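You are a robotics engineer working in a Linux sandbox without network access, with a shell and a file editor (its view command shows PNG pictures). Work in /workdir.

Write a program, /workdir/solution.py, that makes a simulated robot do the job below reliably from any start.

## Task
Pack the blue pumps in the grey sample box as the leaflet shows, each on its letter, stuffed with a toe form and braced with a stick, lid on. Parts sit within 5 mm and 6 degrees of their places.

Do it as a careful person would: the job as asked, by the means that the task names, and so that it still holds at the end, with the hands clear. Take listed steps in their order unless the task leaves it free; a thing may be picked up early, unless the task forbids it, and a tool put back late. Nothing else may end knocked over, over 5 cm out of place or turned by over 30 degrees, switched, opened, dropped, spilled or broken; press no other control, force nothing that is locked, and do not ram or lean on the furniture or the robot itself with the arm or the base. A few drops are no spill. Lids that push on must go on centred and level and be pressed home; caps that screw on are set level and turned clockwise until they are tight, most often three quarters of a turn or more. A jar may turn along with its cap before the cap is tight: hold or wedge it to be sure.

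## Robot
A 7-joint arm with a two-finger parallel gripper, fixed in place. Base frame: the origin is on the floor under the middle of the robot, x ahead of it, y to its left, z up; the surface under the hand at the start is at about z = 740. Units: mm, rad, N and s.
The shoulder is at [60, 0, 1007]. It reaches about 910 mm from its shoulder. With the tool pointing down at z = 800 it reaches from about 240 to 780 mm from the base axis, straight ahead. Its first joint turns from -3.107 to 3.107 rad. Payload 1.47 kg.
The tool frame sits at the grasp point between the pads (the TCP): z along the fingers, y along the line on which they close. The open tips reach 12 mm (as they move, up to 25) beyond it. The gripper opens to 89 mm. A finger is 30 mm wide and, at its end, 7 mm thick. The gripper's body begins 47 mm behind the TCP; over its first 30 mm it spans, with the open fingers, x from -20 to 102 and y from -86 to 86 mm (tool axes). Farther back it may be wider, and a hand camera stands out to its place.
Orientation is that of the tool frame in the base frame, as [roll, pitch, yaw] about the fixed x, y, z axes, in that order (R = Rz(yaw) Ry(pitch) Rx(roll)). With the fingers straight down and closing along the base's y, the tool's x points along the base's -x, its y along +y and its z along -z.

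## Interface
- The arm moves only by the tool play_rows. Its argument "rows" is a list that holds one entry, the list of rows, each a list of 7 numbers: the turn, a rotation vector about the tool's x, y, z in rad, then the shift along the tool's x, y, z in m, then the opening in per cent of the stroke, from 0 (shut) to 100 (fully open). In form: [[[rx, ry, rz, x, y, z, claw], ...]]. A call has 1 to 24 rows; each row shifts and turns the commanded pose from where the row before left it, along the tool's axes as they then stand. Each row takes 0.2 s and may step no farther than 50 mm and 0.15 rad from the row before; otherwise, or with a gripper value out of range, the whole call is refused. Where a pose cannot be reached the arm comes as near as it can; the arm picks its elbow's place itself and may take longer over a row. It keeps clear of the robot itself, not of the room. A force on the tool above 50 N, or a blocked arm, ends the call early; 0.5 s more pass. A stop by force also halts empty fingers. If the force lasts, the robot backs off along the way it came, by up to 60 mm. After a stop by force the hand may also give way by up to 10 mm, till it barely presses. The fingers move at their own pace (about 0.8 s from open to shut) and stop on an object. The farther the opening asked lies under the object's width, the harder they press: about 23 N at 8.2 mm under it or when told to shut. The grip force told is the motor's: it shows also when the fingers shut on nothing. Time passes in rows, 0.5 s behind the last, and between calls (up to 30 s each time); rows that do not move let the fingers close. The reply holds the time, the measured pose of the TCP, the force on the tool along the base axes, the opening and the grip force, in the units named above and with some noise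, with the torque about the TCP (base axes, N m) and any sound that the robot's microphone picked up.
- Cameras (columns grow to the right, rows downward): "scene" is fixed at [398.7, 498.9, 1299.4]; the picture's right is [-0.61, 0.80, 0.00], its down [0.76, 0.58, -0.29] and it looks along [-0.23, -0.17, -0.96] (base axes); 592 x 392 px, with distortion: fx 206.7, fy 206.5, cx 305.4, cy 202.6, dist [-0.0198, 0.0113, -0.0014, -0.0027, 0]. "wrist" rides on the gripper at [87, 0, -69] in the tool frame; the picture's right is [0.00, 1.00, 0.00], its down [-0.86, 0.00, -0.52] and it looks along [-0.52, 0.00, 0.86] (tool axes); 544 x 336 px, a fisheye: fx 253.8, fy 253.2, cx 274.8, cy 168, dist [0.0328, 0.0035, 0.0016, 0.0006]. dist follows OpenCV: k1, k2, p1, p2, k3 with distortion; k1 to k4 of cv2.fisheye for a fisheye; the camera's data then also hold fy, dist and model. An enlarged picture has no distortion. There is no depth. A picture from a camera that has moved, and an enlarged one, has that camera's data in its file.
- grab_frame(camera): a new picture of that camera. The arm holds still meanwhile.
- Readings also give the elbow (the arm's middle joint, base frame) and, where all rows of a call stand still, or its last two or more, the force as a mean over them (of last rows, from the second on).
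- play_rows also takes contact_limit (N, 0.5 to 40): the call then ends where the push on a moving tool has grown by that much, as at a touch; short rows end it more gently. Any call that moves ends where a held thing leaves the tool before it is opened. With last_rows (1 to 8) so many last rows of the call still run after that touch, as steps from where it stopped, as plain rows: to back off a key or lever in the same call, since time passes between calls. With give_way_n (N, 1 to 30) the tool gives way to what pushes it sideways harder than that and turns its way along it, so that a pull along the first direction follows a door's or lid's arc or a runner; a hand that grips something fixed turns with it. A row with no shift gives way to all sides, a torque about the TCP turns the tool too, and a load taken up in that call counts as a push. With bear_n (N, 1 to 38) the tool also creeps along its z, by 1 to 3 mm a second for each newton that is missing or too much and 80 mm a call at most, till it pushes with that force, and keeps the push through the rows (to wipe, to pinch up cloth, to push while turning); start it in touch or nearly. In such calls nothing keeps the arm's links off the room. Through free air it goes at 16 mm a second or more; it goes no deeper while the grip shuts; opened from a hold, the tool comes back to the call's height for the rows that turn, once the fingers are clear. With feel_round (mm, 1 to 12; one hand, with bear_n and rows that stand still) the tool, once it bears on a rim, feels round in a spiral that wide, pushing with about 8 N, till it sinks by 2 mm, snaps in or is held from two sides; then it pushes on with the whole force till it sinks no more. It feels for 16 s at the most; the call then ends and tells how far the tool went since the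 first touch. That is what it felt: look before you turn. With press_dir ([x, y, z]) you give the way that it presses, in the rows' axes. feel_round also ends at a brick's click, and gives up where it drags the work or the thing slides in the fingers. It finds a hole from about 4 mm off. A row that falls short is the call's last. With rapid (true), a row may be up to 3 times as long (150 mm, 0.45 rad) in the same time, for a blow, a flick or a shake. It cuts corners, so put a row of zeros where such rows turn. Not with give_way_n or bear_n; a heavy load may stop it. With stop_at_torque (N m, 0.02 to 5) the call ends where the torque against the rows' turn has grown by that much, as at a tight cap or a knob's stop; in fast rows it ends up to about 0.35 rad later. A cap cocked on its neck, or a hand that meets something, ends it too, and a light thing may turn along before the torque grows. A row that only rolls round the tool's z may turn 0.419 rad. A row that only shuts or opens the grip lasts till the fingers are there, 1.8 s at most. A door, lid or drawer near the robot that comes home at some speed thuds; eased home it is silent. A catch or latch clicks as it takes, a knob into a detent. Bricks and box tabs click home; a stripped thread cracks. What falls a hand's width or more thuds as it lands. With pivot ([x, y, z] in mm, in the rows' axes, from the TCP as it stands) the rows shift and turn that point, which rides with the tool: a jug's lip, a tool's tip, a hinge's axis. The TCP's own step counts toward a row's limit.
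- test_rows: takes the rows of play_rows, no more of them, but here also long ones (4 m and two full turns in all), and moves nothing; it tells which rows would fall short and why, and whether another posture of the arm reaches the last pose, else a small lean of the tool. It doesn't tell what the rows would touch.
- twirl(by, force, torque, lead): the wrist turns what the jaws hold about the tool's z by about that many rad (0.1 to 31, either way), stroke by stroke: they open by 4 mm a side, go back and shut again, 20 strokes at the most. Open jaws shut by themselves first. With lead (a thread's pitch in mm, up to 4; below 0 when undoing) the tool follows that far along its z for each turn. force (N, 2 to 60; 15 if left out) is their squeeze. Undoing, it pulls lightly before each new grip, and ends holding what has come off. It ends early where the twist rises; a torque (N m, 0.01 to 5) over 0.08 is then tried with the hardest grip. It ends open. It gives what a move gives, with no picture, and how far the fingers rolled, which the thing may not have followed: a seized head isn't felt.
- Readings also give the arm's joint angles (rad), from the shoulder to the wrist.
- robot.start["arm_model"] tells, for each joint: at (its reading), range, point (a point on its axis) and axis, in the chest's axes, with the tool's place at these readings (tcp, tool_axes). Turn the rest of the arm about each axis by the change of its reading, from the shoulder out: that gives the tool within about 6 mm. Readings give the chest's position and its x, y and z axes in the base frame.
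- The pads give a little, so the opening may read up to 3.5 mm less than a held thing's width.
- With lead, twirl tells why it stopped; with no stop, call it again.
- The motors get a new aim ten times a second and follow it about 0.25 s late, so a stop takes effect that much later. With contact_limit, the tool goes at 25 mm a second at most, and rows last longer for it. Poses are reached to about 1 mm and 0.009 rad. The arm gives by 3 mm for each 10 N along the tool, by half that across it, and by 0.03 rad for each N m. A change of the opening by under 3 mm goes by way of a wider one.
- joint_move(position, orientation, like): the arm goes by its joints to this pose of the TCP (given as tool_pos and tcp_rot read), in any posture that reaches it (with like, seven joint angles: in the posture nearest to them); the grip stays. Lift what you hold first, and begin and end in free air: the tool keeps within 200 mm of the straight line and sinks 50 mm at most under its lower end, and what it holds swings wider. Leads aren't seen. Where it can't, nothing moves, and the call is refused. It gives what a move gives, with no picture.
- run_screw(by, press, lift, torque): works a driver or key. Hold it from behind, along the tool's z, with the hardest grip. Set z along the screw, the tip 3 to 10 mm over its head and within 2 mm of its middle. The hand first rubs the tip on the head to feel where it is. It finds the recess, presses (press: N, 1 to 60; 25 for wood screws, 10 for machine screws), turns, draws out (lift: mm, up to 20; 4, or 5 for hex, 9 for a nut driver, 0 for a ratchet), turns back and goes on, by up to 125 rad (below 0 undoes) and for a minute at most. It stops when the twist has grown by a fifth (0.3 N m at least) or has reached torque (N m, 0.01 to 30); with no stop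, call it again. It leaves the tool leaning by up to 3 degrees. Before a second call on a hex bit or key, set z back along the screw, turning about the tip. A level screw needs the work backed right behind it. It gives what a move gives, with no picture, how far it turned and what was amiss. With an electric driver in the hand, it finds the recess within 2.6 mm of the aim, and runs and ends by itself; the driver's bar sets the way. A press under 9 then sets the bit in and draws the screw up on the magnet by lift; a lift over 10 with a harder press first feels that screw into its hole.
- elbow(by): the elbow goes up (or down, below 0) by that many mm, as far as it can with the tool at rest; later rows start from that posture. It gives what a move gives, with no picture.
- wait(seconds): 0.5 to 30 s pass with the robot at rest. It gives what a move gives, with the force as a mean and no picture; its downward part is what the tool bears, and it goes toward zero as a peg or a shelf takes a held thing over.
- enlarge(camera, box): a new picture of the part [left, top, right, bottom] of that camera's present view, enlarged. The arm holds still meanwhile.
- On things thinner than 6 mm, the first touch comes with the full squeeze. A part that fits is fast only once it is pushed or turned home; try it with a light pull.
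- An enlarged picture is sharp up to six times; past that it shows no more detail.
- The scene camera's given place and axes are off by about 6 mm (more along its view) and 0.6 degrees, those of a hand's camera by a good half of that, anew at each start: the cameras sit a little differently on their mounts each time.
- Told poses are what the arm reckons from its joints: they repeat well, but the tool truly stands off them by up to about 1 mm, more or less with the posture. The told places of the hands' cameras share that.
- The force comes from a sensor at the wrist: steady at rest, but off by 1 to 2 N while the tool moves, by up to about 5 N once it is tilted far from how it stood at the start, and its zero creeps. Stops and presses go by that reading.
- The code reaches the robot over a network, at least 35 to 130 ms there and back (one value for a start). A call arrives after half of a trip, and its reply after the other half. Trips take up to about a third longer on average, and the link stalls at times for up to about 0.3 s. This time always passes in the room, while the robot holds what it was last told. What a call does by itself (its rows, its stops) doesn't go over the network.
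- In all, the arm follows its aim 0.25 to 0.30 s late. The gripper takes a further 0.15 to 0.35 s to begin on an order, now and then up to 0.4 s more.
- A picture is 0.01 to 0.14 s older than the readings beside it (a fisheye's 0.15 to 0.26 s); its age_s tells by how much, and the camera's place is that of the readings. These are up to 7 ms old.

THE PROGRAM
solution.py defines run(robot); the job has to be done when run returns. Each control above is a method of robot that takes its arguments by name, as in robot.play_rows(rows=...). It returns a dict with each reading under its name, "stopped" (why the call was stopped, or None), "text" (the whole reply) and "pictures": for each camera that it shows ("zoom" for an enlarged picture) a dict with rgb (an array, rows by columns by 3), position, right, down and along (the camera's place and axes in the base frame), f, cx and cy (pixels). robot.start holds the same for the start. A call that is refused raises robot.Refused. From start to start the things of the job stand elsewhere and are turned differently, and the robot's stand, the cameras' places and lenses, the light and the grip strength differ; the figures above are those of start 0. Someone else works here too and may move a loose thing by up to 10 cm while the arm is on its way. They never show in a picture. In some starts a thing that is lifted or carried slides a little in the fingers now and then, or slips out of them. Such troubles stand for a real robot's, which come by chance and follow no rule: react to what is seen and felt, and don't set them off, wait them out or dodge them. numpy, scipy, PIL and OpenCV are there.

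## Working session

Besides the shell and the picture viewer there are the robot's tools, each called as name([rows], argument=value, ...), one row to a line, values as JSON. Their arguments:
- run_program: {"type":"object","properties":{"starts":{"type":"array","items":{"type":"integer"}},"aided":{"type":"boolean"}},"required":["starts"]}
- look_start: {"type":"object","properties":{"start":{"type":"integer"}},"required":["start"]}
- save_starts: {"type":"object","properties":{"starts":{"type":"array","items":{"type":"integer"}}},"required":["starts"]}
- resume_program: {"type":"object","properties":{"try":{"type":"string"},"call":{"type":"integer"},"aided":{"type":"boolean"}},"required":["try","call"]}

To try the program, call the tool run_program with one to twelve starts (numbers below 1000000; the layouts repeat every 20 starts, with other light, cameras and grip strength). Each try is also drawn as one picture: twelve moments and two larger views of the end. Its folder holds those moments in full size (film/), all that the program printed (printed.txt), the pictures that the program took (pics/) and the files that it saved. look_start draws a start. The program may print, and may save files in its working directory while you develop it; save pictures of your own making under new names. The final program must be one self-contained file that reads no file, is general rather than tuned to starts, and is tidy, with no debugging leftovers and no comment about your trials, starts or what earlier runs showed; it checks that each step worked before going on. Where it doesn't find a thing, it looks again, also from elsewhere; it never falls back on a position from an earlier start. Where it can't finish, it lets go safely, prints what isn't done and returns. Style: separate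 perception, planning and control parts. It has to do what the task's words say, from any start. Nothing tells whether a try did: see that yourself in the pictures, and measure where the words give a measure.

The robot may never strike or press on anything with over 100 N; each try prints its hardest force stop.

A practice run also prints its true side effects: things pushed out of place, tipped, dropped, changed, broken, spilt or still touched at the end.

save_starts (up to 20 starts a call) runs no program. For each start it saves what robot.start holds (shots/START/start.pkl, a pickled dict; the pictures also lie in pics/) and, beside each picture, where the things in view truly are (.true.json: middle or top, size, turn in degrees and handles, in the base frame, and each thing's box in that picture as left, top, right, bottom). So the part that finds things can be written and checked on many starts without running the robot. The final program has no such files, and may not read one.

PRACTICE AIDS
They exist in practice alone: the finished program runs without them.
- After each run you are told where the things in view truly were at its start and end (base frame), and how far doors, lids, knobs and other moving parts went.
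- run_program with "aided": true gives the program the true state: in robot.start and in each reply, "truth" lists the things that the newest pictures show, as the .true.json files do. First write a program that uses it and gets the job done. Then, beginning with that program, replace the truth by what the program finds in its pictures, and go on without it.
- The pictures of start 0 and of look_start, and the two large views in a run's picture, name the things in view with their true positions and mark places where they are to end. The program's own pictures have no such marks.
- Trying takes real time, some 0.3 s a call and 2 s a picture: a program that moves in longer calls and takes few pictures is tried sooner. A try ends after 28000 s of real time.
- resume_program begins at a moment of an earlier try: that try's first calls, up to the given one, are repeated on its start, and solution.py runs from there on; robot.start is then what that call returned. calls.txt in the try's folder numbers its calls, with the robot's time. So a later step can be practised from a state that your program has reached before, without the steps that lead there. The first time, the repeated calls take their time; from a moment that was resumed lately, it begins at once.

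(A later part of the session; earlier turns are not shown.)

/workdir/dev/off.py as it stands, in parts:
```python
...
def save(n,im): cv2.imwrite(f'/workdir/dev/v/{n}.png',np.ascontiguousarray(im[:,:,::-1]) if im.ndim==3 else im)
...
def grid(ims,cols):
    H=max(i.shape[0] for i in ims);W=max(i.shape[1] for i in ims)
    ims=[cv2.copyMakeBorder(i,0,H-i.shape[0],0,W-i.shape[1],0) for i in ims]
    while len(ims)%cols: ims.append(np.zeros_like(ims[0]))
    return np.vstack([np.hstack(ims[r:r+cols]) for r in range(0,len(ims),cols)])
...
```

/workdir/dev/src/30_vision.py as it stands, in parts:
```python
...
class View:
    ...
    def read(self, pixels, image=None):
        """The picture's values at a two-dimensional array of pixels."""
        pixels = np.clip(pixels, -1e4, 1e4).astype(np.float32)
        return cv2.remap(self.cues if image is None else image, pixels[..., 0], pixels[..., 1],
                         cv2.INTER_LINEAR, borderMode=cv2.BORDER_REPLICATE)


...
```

```bash
cd /workdir; cat dev/src/30*.py
```

```text
# ======================================================================================
# Perception: cameras and model fitting
# ======================================================================================

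# Brightness and two colour differences; the colour differences count more, since shade
# changes them less.
OPPONENT = np.array([[1 / 3, 1 / 3, 1 / 3], [1.6, -1.6, 0.0], [-0.8, -0.8, 1.6]], np.float32)
MOUNT_SPREAD = np.array([4.0, 4.0, 6.0, 0.007, 0.007, 0.007])
FINGERTIPS = Shape(fingertip_pieces())


class View:
    """One picture with its camera."""

    def __init__(self, picture, mount=np.zeros(6), tool=np.eye(4), opening=FULL_OPENING, tone=1.0):
        self.rgb, self.tool = np.asarray(picture["rgb"]), tool
        self.told = shift(*picture["position"])
        axes = np.array([picture["right"], picture["down"], picture["along"]], float).T
        self.told[:3, :3] = Rotation.from_matrix(axes).as_matrix()
        self.focal = np.array([picture["f"], picture.get("fy", picture["f"])], float)
        self.centre = np.array([picture["cx"], picture["cy"]], float) - 0.5
        self.fisheye = picture["dist"] if picture.get("model") == "fisheye" else None
        self.size = np.array(self.rgb.shape[1::-1])
        self.hand = [(Shape(blocks(hand_bounds(opening)[:-3], "hand")), tool)]
        self.remount(mount)
        self.retone(tone)

    def retone(self, tone):
        toned = (self.rgb * tone).astype(np.float32)
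        self.cues = cv2.GaussianBlur(toned, (0, 0), 0.7) @ OPPONENT.T

    def remount(self, mount):
        self.pose = self.told @ motion(mount)
        self.origin = self.pose[:3, 3]

    def _bend(self, angle):
        square = angle * angle
        k1, k2, k3, k4 = self.fisheye
        return 1 + square * (k1 + square * (k2 + square * (k3 + square * k4)))

    def pixels_of(self, local):
        """Pixels of points that are given in the camera's own axes."""
        if self.fisheye is None:
            flat = local[..., :2] / np.maximum(local[..., 2:], 1e-3)
        else:
            radius = np.linalg.norm(local[..., :2], axis=-1, keepdims=True) + 1e-9
            angle = np.arctan2(radius, local[..., 2:])
            flat = local[..., :2] / radius * angle * self._bend(angle)
        return flat * self.focal + self.centre

    def project(self, points):
        return self.pixels_of((np.asarray(points, float) - self.origin) @ self.pose[:3, :3])

    def rays(self, pixels):
        flat = (np.asarray(pixels, float) - self.centre) / self.focal
        if self.fisheye is None:
            local = np.concatenate([flat, np.ones_like(flat[..., :1])], axis=-1)
        else:
            bent = np.linalg.norm(flat, axis=-1, keepdims=True) + 1e-9
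            angle = bent
            for _ in range(8):
                angle = bent / self._bend(angle)
            local = np.concatenate([flat / bent * np.sin(angle), np.cos(angle)], axis=-1)
        return unit(local) @ self.pose[:3, :3].T

    def on_plane(self, pixels, z):
        rays = self.rays(pixels)
        return self.origin + rays * (z - self.origin[2]) / np.minimum(rays[..., 2:], -1e-3)

    def shows(self, pixels, margin=3):
        inside = np.all((pixels > margin) & (pixels < self.size - 1 - margin), axis=-1)
        if self.fisheye is not None:
            inside &= np.linalg.norm(pixels - self.centre, axis=-1) < 0.49 * self.size[0]
        return inside

    def read(self, pixels, image=None):
        """The picture's values at a two-dimensional array of pixels."""
        pixels = np.clip(pixels, -1e4, 1e4).astype(np.float32)
        return cv2.remap(self.cues if image is None else image, pixels[..., 0], pixels[..., 1],
                         cv2.INTER_LINEAR, borderMode=cv2.BORDER_REPLICATE)


def cast(origin, rays, scene):
    """Depth, colour and number of the first of the scene's (shape, pose) that each ray meets."""
    depth = np.full(len(rays), np.inf)
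    colour = np.full(len(rays), COLOUR_INDEX["table"])
    owner = np.full(len(rays), -1)
    for number, (shape, pose) in enumerate(scene):
        eye = (origin - pose[:3, 3]) @ pose[:3, :3]
        local = rays @ pose[:3, :3]
        reach = shape.middle - eye
        near = np.flatnonzero(reach @ reach - np.maximum(local @ reach, 0) ** 2 < shape.radius ** 2)
        if not len(near):
            continue
        a, b, c = (shape.triangles - eye).transpose(1, 0, 2)
        volume = np.sum(a * np.cross(b, c), axis=1)
        walls = [np.cross(p, q).T * np.sign(volume) for p, q in ((a, b), (b, c), (c, a))]
        for part in np.array_split(near, 1 + len(near) * len(volume) // 400000):
            u, v, w = (local[part] @ wall for wall in walls)
            with np.errstate(divide="ignore", invalid="ignore"):
                hits = np.where((u >= 0) & (v >= 0) & (w > 0), np.abs(volume) / (u + v + w), np.inf)
            first = hits.argmin(axis=1)
            found = hits[np.arange(len(part)), first]
            closer = found < depth[part]
            part = part[closer]
            depth[part], colour[part], owner[part] = found[closer], shape.colours[first[closer]], number
    return depth, colour, owner


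class Outline:
    """Points on the edges of a shape that one view should show, and the steps found near them."""

    def __init__(self, view, shape, pose, others, reach, count=260):
        self.view = view
        a, b, left, right = shape.corners[shape.edges.T]
        eye = carry(inverse(pose), view.origin)
        across = np.cross(a - eye, b - eye)
        folds = np.sum(across * (left - eye), axis=1) * np.sum(across * (right - eye), axis=1) > 0
        facing = unit(np.cross(b - a, left - a))
        hollow = np.sum(facing * unit(right - a), axis=1) * np.sign(np.sum(facing * (eye - a), axis=1))
        edges = np.flatnonzero(folds | (shape.marked & (hollow < 0.02)))
        lengths = np.linalg.norm(np.cross(unit(a - eye), unit(b - eye)), axis=1)[edges]
        ends = np.cumsum(lengths)
        spacing = max(ends[-1] / (2.5 * count), 3 / view.focal[0])
        stations = np.arange(spacing / 2, ends[-1], spacing)
        slot = np.searchsorted(ends, stations)
        self.edges, self.shares = edges[slot], ((ends[slot] - stations) / lengths[slot])[:, None]
        along = (b - a)[self.edges]
        self.points = a[self.edges] + along * self.shares
        world = carry(pose, self.points)
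        self.pixels = view.project(world)
        tangents = unit(view.project(carry(pose, self.points + 0.2 * unit(along))) - self.pixels)
        self.normals = tangents @ np.array([[0.0, 1.0], [-1.0, 0.0]])
        self.depths = np.linalg.norm(world - view.origin, axis=1)
        self._keep(view.shows(self.pixels))
        scene = [(shape, pose), *others]
        self._keep(cast(view.origin, view.rays(self.pixels), scene)[0] > self.depths - 1.0)
        self._predict_steps(scene)
        self._measure_steps(reach)

    def _keep(self, chosen):
        for name in ("edges", "shares", "points", "pixels", "normals", "depths"):
            setattr(self, name, getattr(self, name)[chosen])

    def _predict_steps(self, scene):
        """Drops points next to something in front, and notes the colours to either side."""
        view = self.view
        sides = self.pixels + np.array([-3.5, -1.0, 1.0, 3.5])[:, None, None] * self.normals
        depth, colour, owner = (values.reshape(4, -1) for values in
                                cast(view.origin, view.rays(sides.reshape(-1, 2)), scene))
        clear = ~np.any((owner > 0) & (depth < self.depths - 4), axis=0)
        clear &= np.any(owner[1:3] == 0, axis=0)
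        self._keep(clear)
        self.steps = (PALETTE[colour[2]] - PALETTE[colour[1]])[clear] @ OPPONENT.T
        self.plain = np.linalg.norm(self.steps, axis=1) < 18

    def _measure_steps(self, reach):
        """For each point, how well the picture shows its step at each offset across the edge."""
        self.scales = self.view.focal[0] / self.depths
        self.strength = np.zeros((0, 3))
        self.offsets = np.arange(-1.0, 2.0)
        if not len(self.points):
            return
        half = int(np.clip(reach * np.median(self.scales), 3, 90))
        self.offsets = np.arange(-half, half + 1.0)
        line = self.pixels[:, None] + np.arange(-half - 1, half + 2)[:, None] * self.normals[:, None]
        tangents = self.normals[:, None, ::-1] * (1, -1)
        profile = sum(self.view.read(line + k * tangents) for k in (-1.5, 0, 1.5)) / 3
        slope = profile[:, 2:] - profile[:, :-2]
        expected = np.linalg.norm(self.steps, axis=1, keepdims=True)
        signed = np.einsum("nkc,nc->nk", slope, unit(self.steps))
        signed *= np.clip(signed / (np.linalg.norm(slope, axis=2) + 1e-6) / 0.6, 0, 1)
        response = np.where(self.plain[:, None], np.linalg.norm(slope, axis=2), signed.clip(0))
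        response *= self.view.shows(line[:, 1:-1], 1)
        self.strength = response ** 2 / (response ** 2 + (6 + 0.07 * expected) ** 2)
        self.response = response
        self.weights = np.where(self.plain, 0.4, 1.0)

    def match(self, width):
        """Each point's offset in pixels to its best step within about this width, and its worth."""
        if not len(self.points):
            return np.zeros(0), np.zeros(0)
        low, mid, high = self.response[:, :-2], self.response[:, 1:-1], self.response[:, 2:]
        spread = np.maximum(width * self.scales, 1.2)[:, None]
        worth = self.strength[:, 1:-1] * ((mid >= low) & (mid > high))
        best = np.argmax(worth * np.exp(-0.5 * (self.offsets[1:-1] / spread) ** 2), axis=1)
        low, mid, high, worth = (v[np.arange(len(best)), best] for v in (low, mid, high, worth))
        fine = np.clip(0.5 * (low - high) / np.minimum(low - 2 * mid + high, -1e-6), -0.5, 0.5)
        return self.offsets[1:-1][best] + fine, worth * (worth > 0.2)

    def slide(self, pose, mount=np.eye(4)):
        """How far, in pixels across their edges, the points lie from where they were laid out."""
        local = carry(inverse(self.view.pose @ mount) @ pose, self.points)
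        return np.sum((self.view.pixels_of(local) - self.pixels) * self.normals, axis=1)



class Guess:
    """A shape at a supposed pose, which a fit may move about `pivot` by roughly `spread`.

    The pose of a shape that rides with the tool is given in the tool's frame.
    """

    def __init__(self, shape, pose, spread, pivot=None, rides=False):
        self.shape, self.start, self.spread, self.rides = shape, pose, np.array(spread, float), rides
        self.pivot = shift(*pose[:3, 3]) if pivot is None else pivot
        self.step = np.zeros(6)
        self.support = self.seen = 0.0

    def moved_by(self, step):
        return self.pivot @ motion(step * self.spread) @ inverse(self.pivot) @ self.start

    @property
    def pose(self):
        return self.moved_by(self.step)

    def placed(self, view, nudge=0.0):
        pose = self.moved_by(self.step + nudge)
        return view.tool @ pose if self.rides else pose

    def slopes(self, outline):
        """Pixels that each point of an outline slides for a unit step."""
        return np.stack([outline.slide(self.placed(outline.view, 0.01 * k)) for k in np.eye(6)], 1) / 0.01


def outlines(views, guesses, others, reach):
    """(guess's number, outline) for each guess in each view that shows some of it."""
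    found = []
    for view in views:
        placed = [(guess.shape, guess.placed(view)) for guess in guesses]
        for k, guess in enumerate(guesses):
            around = placed[:k] + placed[k + 1:] + list(others) + view.hand
            if guess.shape is FINGERTIPS:
                around = []
            outline = Outline(view, *placed[k], around, reach)
            if len(outline.points) > 5:
                found.append((k, outline))
    return found


def best_step(seen, slopes, tries=1500):
    """The step, within about two units, that lays the outlines' points on their strongest edges."""
    random = np.random.default_rng(0)
    leaders = np.zeros((1, 6))
    for scatter, slack in ((1.0, 2.0), (0.35, 1.2), (0.12, 0.7)):
        steps = leaders[np.arange(tries) % len(leaders)] + scatter * random.normal(size=(tries, 6))
        steps[:len(leaders)] = leaders
        gain = np.zeros(tries)
        for outline, slope in zip(seen, slopes):
            blur = max(slack * np.median(outline.scales), 0.8)
            kernel = np.exp(-0.5 * (np.arange(-12, 13) / blur) ** 2)
            padded = np.pad(outline.strength, ((0, 0), (13, 13)))
            soft = np.max([w * padded[:, k:k + len(outline.offsets) + 2] for k, w in enumerate(kernel)], axis=0)
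            slots = np.clip(np.rint(steps @ slope.T) - outline.offsets[0] + 1, 0, soft.shape[1] - 1).astype(int)
            gain += soft[np.arange(len(soft)), slots] @ outline.weights
        gain *= 1 - 0.004 * np.sum(steps ** 2, axis=1)
        leaders = steps[np.argsort(-gain)[:12]]
    return leaders[0]


def settle(views, guesses, others, widths, mount=None):
    """Moves the guesses onto the edges near them; with `mount`, also refits the camera's seat."""
    for width in widths:
        seen = outlines(views, guesses, others, 2.5 * width)
        if not seen:
            break
        rows, offsets, worths, noises, reaches = [], [], [], [], []
        for k, outline in seen:
            row = np.zeros((len(outline.points), len(guesses) + 1, 6))
            row[:, k] = guesses[k].slopes(outline)
            if mount is not None:
                row[:, -1] = mount_slopes(outline, guesses[k].placed(outline.view))
            offset, worth = outline.match(width)
            rows.append(row.reshape(len(row), -1))
            offsets.append(offset)
            worths.append(worth * outline.weights * min(1, 60 / len(row)))
            noises.append(np.hypot(0.4, 0.4 * outline.scales))
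            reaches.append(np.maximum(0.7 * width * outline.scales, 0.9))
        rows, offsets, worths, noises, reaches = map(np.concatenate, (rows, offsets, worths, noises, reaches))
        so_far = np.concatenate([guess.step for guess in guesses]
                                + [np.zeros(6) if mount is None else mount / MOUNT_SPREAD])
        step = np.zeros(len(so_far))
        for _ in range(8):
            weights = worths / (noises * (1 + ((offsets - rows @ step) / reaches) ** 2)) ** 2
            step = np.linalg.solve(rows.T @ (rows * weights[:, None]) + np.eye(len(step)),
                                   rows.T @ (weights * offsets) - so_far)
        for guess, change in zip(guesses, step.reshape(-1, 6)):
            guess.step = guess.step + change
        if mount is not None:
            mount = mount + step[-6:] * MOUNT_SPREAD
            for view in views:
                view.remount(mount)
    rate(views, guesses, others)
    return mount


def mount_slopes(outline, pose):
    return np.stack([outline.slide(pose, motion(0.01 * k * MOUNT_SPREAD)) for k in np.eye(6)], 1) / 0.01


def rate(views, guesses, others):
    """Notes how much of each guess's outline is in view, and what share of that lies on edges."""
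    totals = np.zeros((len(guesses), 2))
    for k, outline in outlines(views, guesses, others, 3):
        offset, worth = outline.match(1.0)
        close = np.exp(-0.5 * (offset / np.maximum(1.1 * outline.scales, 1.0)) ** 2)
        totals[k] += (worth * close) @ outline.weights, outline.weights.sum()
    for guess, (hit, total) in zip(guesses, totals):
        guess.support, guess.seen = hit / max(total, 1e-6), total


def fit(views, guess, others):
    """Searches round a guess for its shape, and settles it there."""
    reach = 2.2 * max(guess.spread[:3].max(), guess.spread[3:].max() * guess.shape.radius * 0.7)
    seen = [outline for _, outline in outlines(views, [guess], others, reach)]
    if seen:
        guess.step = guess.step + best_step(seen, [guess.slopes(outline) for outline in seen])
        settle(views, [guess], others, (2.5, 1.4, 0.9))
    return guess


def seat_camera(views):
    """A first estimate of how the camera sits on the hand, from where it sees the open fingers."""
    fingers = Guess(FINGERTIPS, np.eye(4), np.zeros(6), rides=True)
    mount = np.zeros(6)
    for _ in range(2):
        seen = [outline for _, outline in outlines(views, [fingers], [], 16)]
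        shifts = np.array([1, 1, 1, 0, 0, 0])
        slopes = [mount_slopes(outline, outline.view.tool) * shifts for outline in seen]
        mount = mount + best_step(seen, slopes) * shifts * MOUNT_SPREAD
        for view in views:
            view.remount(mount)
    return settle(views, [fingers], [], (1.5, 0.8), mount)


class Chart:
    """What several views show of a stretch of the table from above, at a series of heights."""

    def __init__(self, views, middle, size, cell, hiding=()):
        self.views, self.cell, self.layers = views, cell, {}
        self.frame = middle @ shift(-size[0] / 2, -size[1] / 2)
        x, y = np.meshgrid(*(np.arange(0, extent, cell) for extent in size), indexing="ij")
        self.points = carry(self.frame, np.stack([x, y, 0 * x], axis=-1))
        self.images = [cv2.GaussianBlur(view.cues, (0, 0), 0.22 * cell) for view in views]
        self.open = [self._open_pixels(view, [*view.hand, *hiding]) for view in views]

    @staticmethod
    def _open_pixels(view, hiding):
        pixels = np.stack(np.meshgrid(*(np.arange(2.0, n, 4) for n in view.size)), axis=-1)
        free = cast(view.origin, view.rays(pixels.reshape(-1, 2)), hiding)[2].reshape(pixels.shape[:2]) < 0
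        return cv2.resize((free & view.shows(pixels)).astype(np.float32), tuple(view.size.tolist()))

    def layer(self, level):
        """Cues and their squared length in each cell, from the view that looks most steeply at it."""
        if level not in self.layers:
            points = self.points + 10 * level * UP
            steepest = np.zeros(points.shape[:2])
            cues = np.empty(points.shape, np.float32)
            cues[:] = OPPONENT @ COLOURS["table"]
            for view, image, free in zip(self.views, self.images, self.open):
                pixels = view.project(points)
                steep = unit(view.origin - points)[..., 2] * view.shows(pixels) * (view.read(pixels, free) > 0.99)
                better = steep > np.maximum(steepest, 0.35)
                cues[better], steepest[better] = view.read(pixels, image)[better], steep[better]
            self.layers[level] = np.dstack([cues, np.sum(cues ** 2, axis=2)])
        return self.layers[level]

    def search(self, shape, rest, count, twofold=False):
        """The likeliest poses, best first, of a shape that lies as in the pose `rest`."""
        points, colours = swatch(shape, rest, self.cell)
        expected = PALETTE[colours] @ OPPONENT.T
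        mean, spread = expected.mean(axis=0), expected.var(axis=0).sum()
        reach = np.linalg.norm(points[:, :2], axis=1).max()
        pad, (rows, columns) = int(reach / self.cell) + 2, self.points.shape[:2]
        levels = np.rint(points[:, 2] / 10).astype(int)
        padded = {level: cv2.copyMakeBorder(self.layer(level), pad, pad, pad, pad, cv2.BORDER_REPLICATE)
                  for level in set(levels)}
        angles = np.arange(0, np.pi * (2 - twofold), min(rad(15), 2.2 * self.cell / reach))
        scores = []
        for angle in angles:
            cells = np.rint(carry(turn(z=angle), points)[:, :2] / self.cell).astype(int) + pad
            sums = {colour: np.zeros((rows, columns, 4), np.float32) for colour in set(colours)}
            for (i, j), level, colour in zip(cells, levels, colours):
                sums[colour] += padded[level][i:i + rows, j:j + columns]
            total = sum(sums.values()) / len(points)
            agreement = sum(part[..., :3] @ (OPPONENT @ PALETTE[colour] - mean).astype(np.float32)
                            for colour, part in sums.items()) / len(points)
            variance = total[..., 3] - np.sum(total[..., :3] ** 2, axis=2)
            bias = np.sum((total[..., :3] - mean) ** 2, axis=2)
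            scores.append(2 * agreement / (variance + spread + 0.3 * bias))
        scores, poses = np.array(scores), []
        for _ in range(count):
            k, i, j = np.unravel_index(scores.argmax(), scores.shape)
            poses.append(self.frame @ shift(i * self.cell, j * self.cell) @ turn(z=angles[k]) @ rest)
            near = int(np.ceil(0.3 * reach / self.cell))
            alike = np.abs(wrap((angles - angles[k]) * (1 + twofold))) < rad(35) * (1 + twofold)
            scores[alike, max(i - near, 0):i + near + 1, max(j - near, 0):j + near + 1] = -1
        return poses


def swatch(shape, rest, margin, count=170):
    """Points on and round a shape with the colours that they show from anywhere well above."""
    corners = carry(rest, shape.corners)
    low, high = corners.min(axis=0), corners.max(axis=0)
    random = np.random.default_rng(0)
    border = 4 + 2 * margin + 0.25 * high[2]
    aims = random.uniform(low - (border, border, 0), high + (border, border, 0), (3000, 3))
    eyes = (low + high) / 2 + 3000 * np.array([(0, 0, 1), (0.25, 0, 1), (-0.25, 0, 1), (0, 0.25, 1), (0, -0.25, 1)])
    eye = eyes[random.integers(len(eyes), size=len(aims))]
    points, colours = np.zeros_like(aims), np.zeros(len(aims), int)
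    for origin in eyes:
        mine = np.all(eye == origin, axis=1)
        rays = unit(aims[mine] - origin)
        depth, colours[mine], _ = cast(origin, rays, [(shape, rest)])
        points[mine] = origin + rays * np.minimum(depth, (-1 - origin[2]) / rays[:, 2])[:, None]
    steady = np.all([cast(origin, unit(points - origin), [(shape, rest)])[1] == colours for origin in eyes], axis=0)
    points, colours = points[steady], colours[steady]
    odds = 1 / np.sqrt(np.bincount(colours))[colours]
    chosen = random.choice(len(points), count, replace=False, p=odds / odds.sum())
    return points[chosen], colours[chosen]
```

```bash
cd /workdir; cat dev/src/50*.py dev/src/60*.py; cat dev/b.sh dev/off.py dev/aid.py dev/xb.py dev/x5.py
```

```text
# ======================================================================================
# Planning
# ======================================================================================

DOWN = turn(x=np.pi)
ARM_LENGTH, WRIST_BACK, WRIST_SIDE = 648.0, 247.0, 76.0
SPIN_LIMIT = rad(168)
SAFE_HEIGHT = TABLE + BOX_HEIGHT + 18


class Trouble(Exception):
    """A step did not go as planned."""


def downward(x=0.0, y=0.0, z=0.0, spin=0.0):
    """The tool pointing down, with its camera standing out toward the direction `spin`."""
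    return shift(x, y, z) @ turn(z=spin) @ DOWN


def to_polar(tool):
    """A tool pose as bearing, radius, height, spin and lean, the last two relative to the bearing."""
    offset = tool[:3, 3] - SHOULDER
    bearing = np.arctan2(offset[1], offset[0])
    local = turn(z=-bearing) @ tool
    lean = unit(np.cross(-UP, local[:3, 2])) * (np.pi - tilt(local))
    return np.array([bearing, np.hypot(*offset[:2]), tool[2, 3], heading(turn(*-lean) @ local), *lean[:2]])


def from_polar(polar):
    bearing, radius, height, spin, *lean = polar
    return (shift(*SHOULDER[:2]) @ turn(z=bearing) @ shift(radius, 0, height)
            @ turn(*lean) @ turn(z=spin) @ DOWN)


def overhead(point, height):
    """The tool pose in which the camera looks straight down on a point from this height."""
    bearing, radius, *_ = to_polar(downward(*point))
    return from_polar([bearing, radius - 39, TABLE + height - 104, 0, 0, -rad(31)])


def spare_reach(tool):
    """By how much the arm is longer than it has to be for this pose."""
    back = carry(inverse(tool), SHOULDER) + WRIST_BACK * UP
    return ARM_LENGTH - np.hypot(np.hypot(*back[:2]) - WRIST_SIDE, back[2])


def strain(tool):
    """Zero for a pose that the arm takes with ease, and more the nearer it is to its limits."""
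    _, radius, _, spin, *_ = to_polar(tool)
    return (max(0, 14 - spare_reach(tool)) + max(0, 190 - radius)
            + max(0, np.degrees(abs(spin) - SPIN_LIMIT)))


def hand(opening):
    return Solids.within(hand_bounds(opening))


def room(parts):
    """The blocks that the hand and its load have to keep clear of."""
    solids = Solids.within([(-130, 130, -130, 130, 0, TABLE + 5), (-75, 75, -75, 75, 0, 1100)])
    return sum((part.solids.at(part.pose) for part in parts), solids.at(shift(*SHOULDER[:2])))


def straight(start, goal, step=15.0):
    """Poses along the straight way, the goal included."""
    distance, angle = gap(start, goal)
    count = max(1, int(np.ceil(max(distance / step, angle / 0.1))))
    return [blend(start, goal, (k + 1) / count) for k in range(count)]


def sweep(start, goal):
    """Poses along a way round the robot on which the wrist stays within its range."""
    a, b = to_polar(start), to_polar(goal)
    span = np.abs(b - a)
    count = max(1, int(np.ceil(max(gap(start, goal)[0] / 36, (span[0] + np.linalg.norm(span[3:])) / 0.14))))
    return [from_polar(a + (b - a) * (k + 1) / count) for k in range(count)]


def route(station, body, start, goal):
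    """A way between two poses high over the loose things, wherever these may have been moved."""
    fixed = room([station]) + Solids.within([-40, TABLE_DEPTH, -900, 900, 0, BOX_HEIGHT]).at(station.pose)
    wanted = min(14, fixed.clearance(body, [start, goal]) - 2)
    for rise, radius in itertools.product((0, 30, 70, 120), (900, 600, 500, 400)):
        stops = []
        for pose in (start, goal):
            polar = to_polar(pose)
            polar[1:3] = min(polar[1], radius), polar[2] + rise
            stops.append(from_polar(polar))
        way = straight(start, stops[0], 30) + sweep(*stops) + straight(stops[1], goal, 30)
        if min(map(spare_reach, way)) > 3 and fixed.clearance(body, way) >= wanted:
            return way
    raise Trouble("there is no clear way")


def way_out(obstacles, body, tool, back=16.0):
    """Poses that lead from close work up to the travelling height, and how clear they stay."""
    first = tool @ shift(z=-back)
    height = tool[2, 3] + SAFE_HEIGHT - body.at(tool).lowest()
    options = []
    for distance, bearing in [(0, 0), *itertools.product((35, 70, 110), np.arange(8) * np.pi / 4)]:
        aside = shift(distance * np.cos(bearing), distance * np.sin(bearing)) @ first
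        way = [first, aside, at_height(aside, max(height, aside[2, 3]))]
        margin = obstacles.clearance(body, straight(first, aside) + straight(aside, way[2]))
        margin = min(margin, 12 - strain(way[2]))
        if margin >= min(8, obstacles.clearance(body, [first]) - 1):
            return way, margin
        options.append((margin - distance / 30, len(options), way, margin))
    return max(options)[2:]


# ======================================================================================
# Control
# ======================================================================================


class Arm:
    """Moves the tool through poses and keeps the latest readings."""

    def __init__(self, robot):
        self.robot = robot
        self.claw = 100.0
        self._note(robot.start)

    def _note(self, reply):
        self.pose = shift(*reply["tool_pos"])
        self.pose[:3, :3] = Rotation.from_euler("xyz", reply["tcp_rot"]).as_matrix()
        self.force = np.array(reply["ft_force"], float)
        self.opening = float(np.clip(reply["gripper_width"], 0, FULL_OPENING))
        self.joints = np.array(reply["joint angles"], float)
        self.stopped = reply["stopped"]
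        self.reply = reply

    def _rows(self, poses, step):
        rows, here = [], self.pose
        for pose in poses:
            distance, angle = gap(here, pose)
            count = int(np.ceil(max(distance / step, angle / min(0.145, step / 100)) - 0.02))
            for there in [blend(here, pose, (k + 1) / count) for k in range(count)]:
                between = inverse(here) @ there
                rows.append([*rotation_vector(between), *between[:3, 3] / 1000, self.claw])
                here = there
        return rows

    def _play(self, rows, **options):
        self._note(self.robot.play_rows(rows=[np.array(rows, float).tolist()], **options))

    def follow(self, poses, step=48.0, opening=None, **options):
        """Goes through the poses in rows of at most `step` mm; tells whether nothing stopped it."""
        if opening is not None:
            self.claw = float(np.clip(100 * opening / FULL_OPENING, 0, 100))
        rows = self._rows(poses, step) + [[0] * 6 + [self.claw]]
        for part in np.array_split(rows, -(-len(rows) // 24)):
            self._play(part, **options)
            if self.stopped:
                return False
        return True

    def set_opening(self, opening):
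        self.follow([], opening=opening)

    def weigh(self):
        """The mean force on the tool at rest."""
        self._play([[0] * 6 + [self.claw]] * 3)
        return self.force

    def reset_posture(self, pose):
        """Goes to a pose with the elbow up over the line from the shoulder to the wrist."""
        bearing, _, _, spin, *_ = to_polar(pose)
        angles = Rotation.from_matrix(pose[:3, :3]).as_euler("xyz")
        self._note(self.robot.joint_move(position=pose[:3, 3].tolist(), orientation=angles.tolist(),
                                         like=[float(bearing), -0.2, 0, 2.0, 0, 1.3, float(-spin)]))


#!/bin/bash
cd /workdir; cat dev/src/*.py "$@" > solution.py; python3 -c "import solution" && wc -l solution.py
"offline helpers on top of src"
import sys,glob,json,pickle,os
for f in sorted(glob.glob('/workdir/dev/src/*.py')): exec(compile(open(f).read(),f,'exec'))
def save(n,im): cv2.imwrite(f'/workdir/dev/v/{n}.png',np.ascontiguousarray(im[:,:,::-1]) if im.ndim==3 else im)
def pic(path):
    c=json.load(open(path[:-4]+'.json')); c['rgb']=cv2.imread(path)[:,:,::-1].copy(); return c
def calviews(n='005'):
    C=pickle.load(open(f'/workdir/dev/cal_{n}.pkl','rb')); V={}
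    for k,c in C.items():
        d=dict(c); d.update(position=c['p'],right=c['R'][0],down=c['R'][1],along=c['R'][2],cx=c['cx']+.5,cy=c['cy']+.5); V[k]=View(d)
    return V
def draw(view,items,others=(),sc=1,width=1.5,crop=False):
    im=cv2.resize(view.rgb,None,fx=sc,fy=sc,interpolation=cv2.INTER_CUBIC); P=[]
    for i,(s,p) in enumerate(items):
        o=Outline(view,s,p,[x for j,x in enumerate(items) if j!=i]+list(others),4); off,w=o.match(width)
        for q,a,b,pl,k in zip(o.pixels,off,w,o.plain,o.scales):
            col=(0,255,0) if b>0 and abs(a)<max(1.2,k*.8) else ((255,160,0) if pl else (255,0,0))
            u,v=((q+.5)*sc).astype(int); im[v:v+1+(sc>1),u:u+1+(sc>1)]=col
        P.append(o.pixels)
    if crop:
        P=np.vstack(P)*sc
        if len(P):
            c=(P.min(0)+P.max(0))/2; h=int((P.max(0)-P.min(0)).max()/2+12); im=cv2.resize(cv2.getRectSubPix(im,(2*h,2*h),tuple(map(float,np.round(c)+.5))),(crop,crop),interpolation=cv2.INTER_AREA)
        else: im=cv2.resize(im,(crop,crop))
    return im
def grid(ims,cols):
    H=max(i.shape[0] for i in ims);W=max(i.shape[1] for i in ims)
    ims=[cv2.copyMakeBorder(i,0,H-i.shape[0],0,W-i.shape[1],0) for i in ims]
    while len(ims)%cols: ims.append(np.zeros_like(ims[0]))
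    return np.vstack([np.hstack(ims[r:r+cols]) for r in range(0,len(ims),cols)])
def shapefit(build,x0,sig,views,others=(),widths=(4,3,2,1.5,1,1,.8),verbose=True,count=400):
    "build(x)->list of (pieces,pose)"
    x=np.array(x0,float); x0=x.copy(); sig=np.broadcast_to(np.array(sig,float),x.shape)
    for wd in widths:
        items=[(Shape(p),T) for p,T in build(x)]
        O=[(i,Outline(v,s,T,[y for j,y in enumerate(items) if j!=i]+list(others),wd*2.5,count)) for v in views for i,(s,T) in enumerate(items)]
        O=[(i,o) for i,o in O if len(o.points)]
        M=[o.match(wd) for _,o in O]
        off=np.concatenate([m[0]/o.scales for m,(_,o) in zip(M,O)]); w=np.concatenate([m[1]*o.weights for m,(_,o) in zip(M,O)])
        def sl(x):
            B=build(x); cs=[np.concatenate([q for q,_ in p])[items[i][0].kept].reshape(-1,3) for i,(p,T) in enumerate(B)]; r=[]
            for i,o in O:
                e=items[i][0].edges[o.edges]; P=cs[i][e[:,0]]*(1-o.shares)+cs[i][e[:,1]]*o.shares
                r.append(np.sum((o.view.project(carry(B[i][1],P))-o.pixels)*o.normals,1)/o.scales)
            return np.concatenate(r)
        J=np.stack([sl(x+np.eye(len(x))[k]*sig[k]*.01)/.01 for k in range(len(x))],1); d=np.zeros(len(x))
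        for it in range(8):
            r=off-J@d; ww=w/(1+(r/(wd*.5))**2)**2/.7**2
            d=np.linalg.solve(J.T@(J*ww[:,None])+np.eye(len(x)),J.T@(ww*off)-(x-x0)/sig)
        x=x+d*sig
        if verbose: print(wd,len(off),'med',np.median(np.abs(off[w>0])).round(2),'inl',np.mean((np.abs(off)<1)&(w>0)).round(2))
    return x
np.set_printoptions(suppress=True,linewidth=200,precision=2)
# ---- aided helpers (dev only)
np.set_printoptions(suppress=True,linewidth=200,precision=1)
def truth_pose(t):
    n=t['name']; c=np.array(t['centre'],float); y=rad(t['yaw']); h=t['size'][2]
    if n in('sample box','sample box lid','box divider','stick rest'): return shift(c[0],c[1],c[2]-h/2)@turn(z=y)
    T=shift(c[0],c[1],c[2]-h/2)@turn(z=y+np.pi/2)
    if n=='left blue pump': return T@shift(0,5,0)
    if n=='right blue pump': return T@shift(0,-5,0)
    if n=='shoe stick': return shift(*c)@turn(z=y+np.pi/2)
    if n=='leaflet': return at_height(T,740)@shift(298.5-722.3,0,0)
    return T
def take_truth(kit,things,only_new=False):
    m={'sample box':[kit.box],'sample box lid':[kit.lid],'box divider':[kit.divider],'left blue pump':kit.pumps[:1],'right blue pump':kit.pumps[1:],'pulp toe form':kit.forms,'shoe stick':kit.sticks,'stick rest':[kit.rest],'heel tip carton':[kit.carton],'drying sachet':[kit.sachet],'leaflet':[kit.station]}
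    for t in things:
        if t['name'] not in m or t['name']=='leaflet' and t['size'][0]!=420: continue
        T=truth_pose(t); ps=m[t['name']]
        d=[gap(p.pose,T)[0] if p.pose is not None else 25 for p in ps]; p=ps[int(np.argmin(d))]
        if only_new and p.pose is not None: continue
        if t['name']=='leaflet' and p.pose is not None: continue
        p.pose=T; p.truth=t
def show(T): return f"{T[:3,3]} h{np.degrees(heading(T)):.1f} t{np.degrees(tilt(T)):.1f}"
class X:
    def __init__(s,robot):
        s.r=robot; s.a=Arm(robot); s.k=Kit(); s.load=None; take_truth(s.k,robot.start.get('truth',[]))
    def say(s,m):
        a=s.a; print(f"[{a.reply['time']:.0f}] {m}: {show(a.pose)} F{a.force} T{np.array(a.reply['torque'])*1000} w{a.opening:.1f} g{a.reply['grip_force']} q{np.degrees(a.joints).round().astype(int)} {(a.stopped or '')[:50]}")
    def look(s,cam='wrist',box=None):
        r=s.r.grab_frame(camera=cam) if box is None else s.r.enlarge(camera=cam,box=box)
        take_truth(s.k,r['truth']); return r
    def body(s,opening=None):
        b=hand(max(opening or 0,s.a.opening))
        return b+s.load[0].solids.at(inverse(s.load[1])) if s.load else b
    def out(s,T,opening=None,but=()):
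        return way_out(room(s.k.known(*but,*(s.load[:1] if s.load else ()))),s.body(opening),T)
    def rise(s):
        w,m=s.out(s.a.pose); s.a.follow(w[:1],step=5); s.a.follow(w[1:],step=25); s.say(f'rise {m:.1f}')
    def travel(s,goal,opening=None):
        s.a.follow(route(s.k.station,s.body(opening),s.a.pose,goal),opening=opening); s.say('travel')
    def come(s,T,opening=None,but=()):
        w,m=s.out(T,opening,but); print('   margin',m,'at',room(s.k.known(*but,*(s.load[:1] if s.load else ()))).clearance(hand(opening or s.a.opening),[T])); s.travel(w[2],opening); s.look(); return w
    def survey(s):
        b=heading(s.k.station.pose) if s.k.station.pose is not None else heading(s.k.box.pose)+np.pi/2
        s.a.reset_posture(from_polar([b,380,1080,0,0,0])); s.say('home')
        for d in (-.6,0,.6):
            s.a.follow(sweep(s.a.pose,from_polar([b+d,420,1080,0,0,-.45]))); s.look()
        print([p.name for p in s.k.parts if p.pose is None])
    def pick(s,part,G,opening,lift=70):
        T=part.pose@G
        s.travel(T@shift(z=-60),opening); s.look()
        T=part.pose@G
        s.a.follow([T@shift(z=-60),T@shift(z=-25)]); s.a.follow([T],step=5,contact_limit=6); s.say('down')
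        s.a.set_opening(0); s.say('shut'); s.load=(part,inverse(part.pose)@s.a.pose)
        s.a.follow([raised(s.a.pose,10)],step=4); s.a.follow([raised(s.a.pose,lift)],step=20); s.a.weigh(); s.say('lift'); s.look(); s.held()
    def held(s):
        p,G=s.load; print('   held: expect',show(s.a.pose@inverse(G)),'truth',show(p.pose),p.truth['tilt'],p.truth['foot_top_z'])
    def place(s,goal,opening,over=105):
        p,G=s.load; T=goal@G
        s.travel(raised(T,over)); s.look(); s.held()
        s.a.follow([raised(T,12)],step=5,contact_limit=5); s.say('near'); s.look(); s.held()
        s.a.follow([raised(T,-1)],step=2,contact_limit=3); s.say('set')
        s.a.set_opening(opening); s.say('open'); s.load=None
        s.a.follow([s.a.pose@shift(z=-30)],step=5); s.a.follow([raised(s.a.pose,70)]); s.look(); s.report(p,goal)
    def report(s,p,goal): print('   PLACED',p.name,'err',show(inverse(goal)@p.pose),p.truth['tilt'],'box',show(s.k.box.pose))
def best(Ts): return min(Ts,key=lambda T:abs(to_polar(T)[3]))
import pickle
def run(robot):
    x=X(robot); k=x.k; a=x.a; D=[]
    def snap(tag):
        r=x.look(); D.append(dict(tag=tag,pic=r['pictures']['wrist'],tool=a.pose.copy(),opening=a.opening,truth=r['truth']))
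    b=to_polar(a.pose)[0]
    a.reset_posture(overhead(carry(shift(60)@turn(z=b),[440,0,0]),440)); snap('first')
    if k.station.pose is None: a.follow(sweep(a.pose,overhead(k.box.pose[:3,3],440))); x.look()
    S=k.station.pose
    for u,v in ((250,310),(190,0),(250,-310)):
        a.follow(sweep(a.pose,overhead(carry(S,[u,v,0]),420))); snap('survey')
    for s in (0,np.pi):
        x.travel(k.box.pose@downward(0,0,215,s)); snap('cal')
    for p,G,o in [(k.divider,downward(0,0,140,0),30)]+[(p,downward(-68,-26,140,rad(6)),24) for p in k.pumps]+[(p,downward(-28,0,140,np.pi),32) for p in k.forms]+[(k.sachet,downward(0,0,140,np.pi/2),66),(k.sticks[0],downward(24,0,120,0),20),(k.carton,downward(0,0,140,0),46),(k.lid,downward(0,0,200,0),24)]:
        if p.pose is None: print('unseen',p.name); continue
        Ts=[from_polar(to_polar(T@G)-[0,d,0,0,0,l]) for T in p.equals(p.pose) for l in (0,.15,.3,.45) for d in (0,40)]
        T=min(Ts,key=lambda T:strain(T)+np.pi-tilt(T)+max(0,14-room([k.station]).clearance(hand(88),[T])))
        try: x.travel(T,o); snap(p.name)
        except Trouble as e: print(p.name,e)
    pickle.dump(dict(D=D,poses=[p.pose for p in k.parts]),open('data.pkl','wb'))
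```

```bash
cd /workdir; ls runs shots; cat dev/m.py
```

```text
runs:
002_start1
003_start18
004_start16
005_start16
006_start16
007_start16
008_start16
009_start16
010_start16
011_start16
012_start16
013_start16
014_start20
014_start21
014_start22
014_start23
014_start24
014_start25
014_start26
014_start27
014_start28
014_start29
014_start31
014_start36

shots:
0
1
10
11
12
13
14
15
16
17
18
19
2
3
4
5
6
7
8
9
import sys,cv2,numpy as np,glob
# usage: m.py out cols scale files...
out,cols,sc=sys.argv[1],int(sys.argv[2]),float(sys.argv[3])
ims=[]
for f in sys.argv[4:]:
    im=cv2.imread(f); im=cv2.resize(im,None,fx=sc,fy=sc,interpolation=cv2.INTER_CUBIC if sc>1 else cv2.INTER_AREA)
    cv2.putText(im,f.split('/')[-1][:-4],(4,14),0,.5,(0,255,255),1)
    ims.append(im)
H=max(i.shape[0] for i in ims);W=max(i.shape[1] for i in ims)
ims=[cv2.copyMakeBorder(i,0,H-i.shape[0],0,W-i.shape[1],0) for i in ims]
while len(ims)%cols: ims.append(np.zeros_like(ims[0]))
cv2.imwrite('/workdir/dev/v/'+out+'.png',np.vstack([np.hstack(ims[r:r+cols]) for r in range(0,len(ims),cols)]))
```

```bash
cd /workdir; cat > dev/p0.py <<'EOF'
exec(open('/workdir/dev/off.py').read()); exec(open('/workdir/dev/aid.py').read())
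def load(s): return pickle.load(open(f'/workdir/runs/014_start{s}/data.pkl','rb'))
STARTS=[20,21,22,23,24,25,26,27,28,29,31,36]
EOF
cat > /tmp/a.py <<'EOF'
exec(open('/workdir/dev/p0.py').read())
d=load(20)
print([e['tag'] for e in d['D']])
print({k:v for k,v in d['D'][0]['pic'].items() if k!='rgb'})
print(d['D'][0]['truth'][0])
save('a',grid([e['pic']['rgb'] for e in d['D']],3))
EOF
python3 /tmp/a.py
```

```text
['first', 'survey', 'survey', 'survey', 'cal', 'cal', 'divider', 'left pump', 'right pump', 'toe form', 'toe form', 'sachet', 'stick', 'carton', 'lid']
{'position': array([ 302.7,  366.8, 1180.6]), 'right': array([ 0.8, -0.6,  0. ]), 'down': array([-0.6, -0.8,  0. ]), 'along': array([ 0., -0., -1.]), 'f': 253.8, 'cx': 274.8, 'cy': 168.0, 'fy': 253.2, 'dist': array([0., 0., 0., 0.]), 'model': 'fisheye', 'age_s': 0.213}
{'name': 'sample box', 'centre': [365.0, 390.0, 787.0], 'size': [316.0, 184.0, 94.0], 'yaw': -45.0, 'tilt': 0, 'foot_top_z': [740.0, 834.0]}
```

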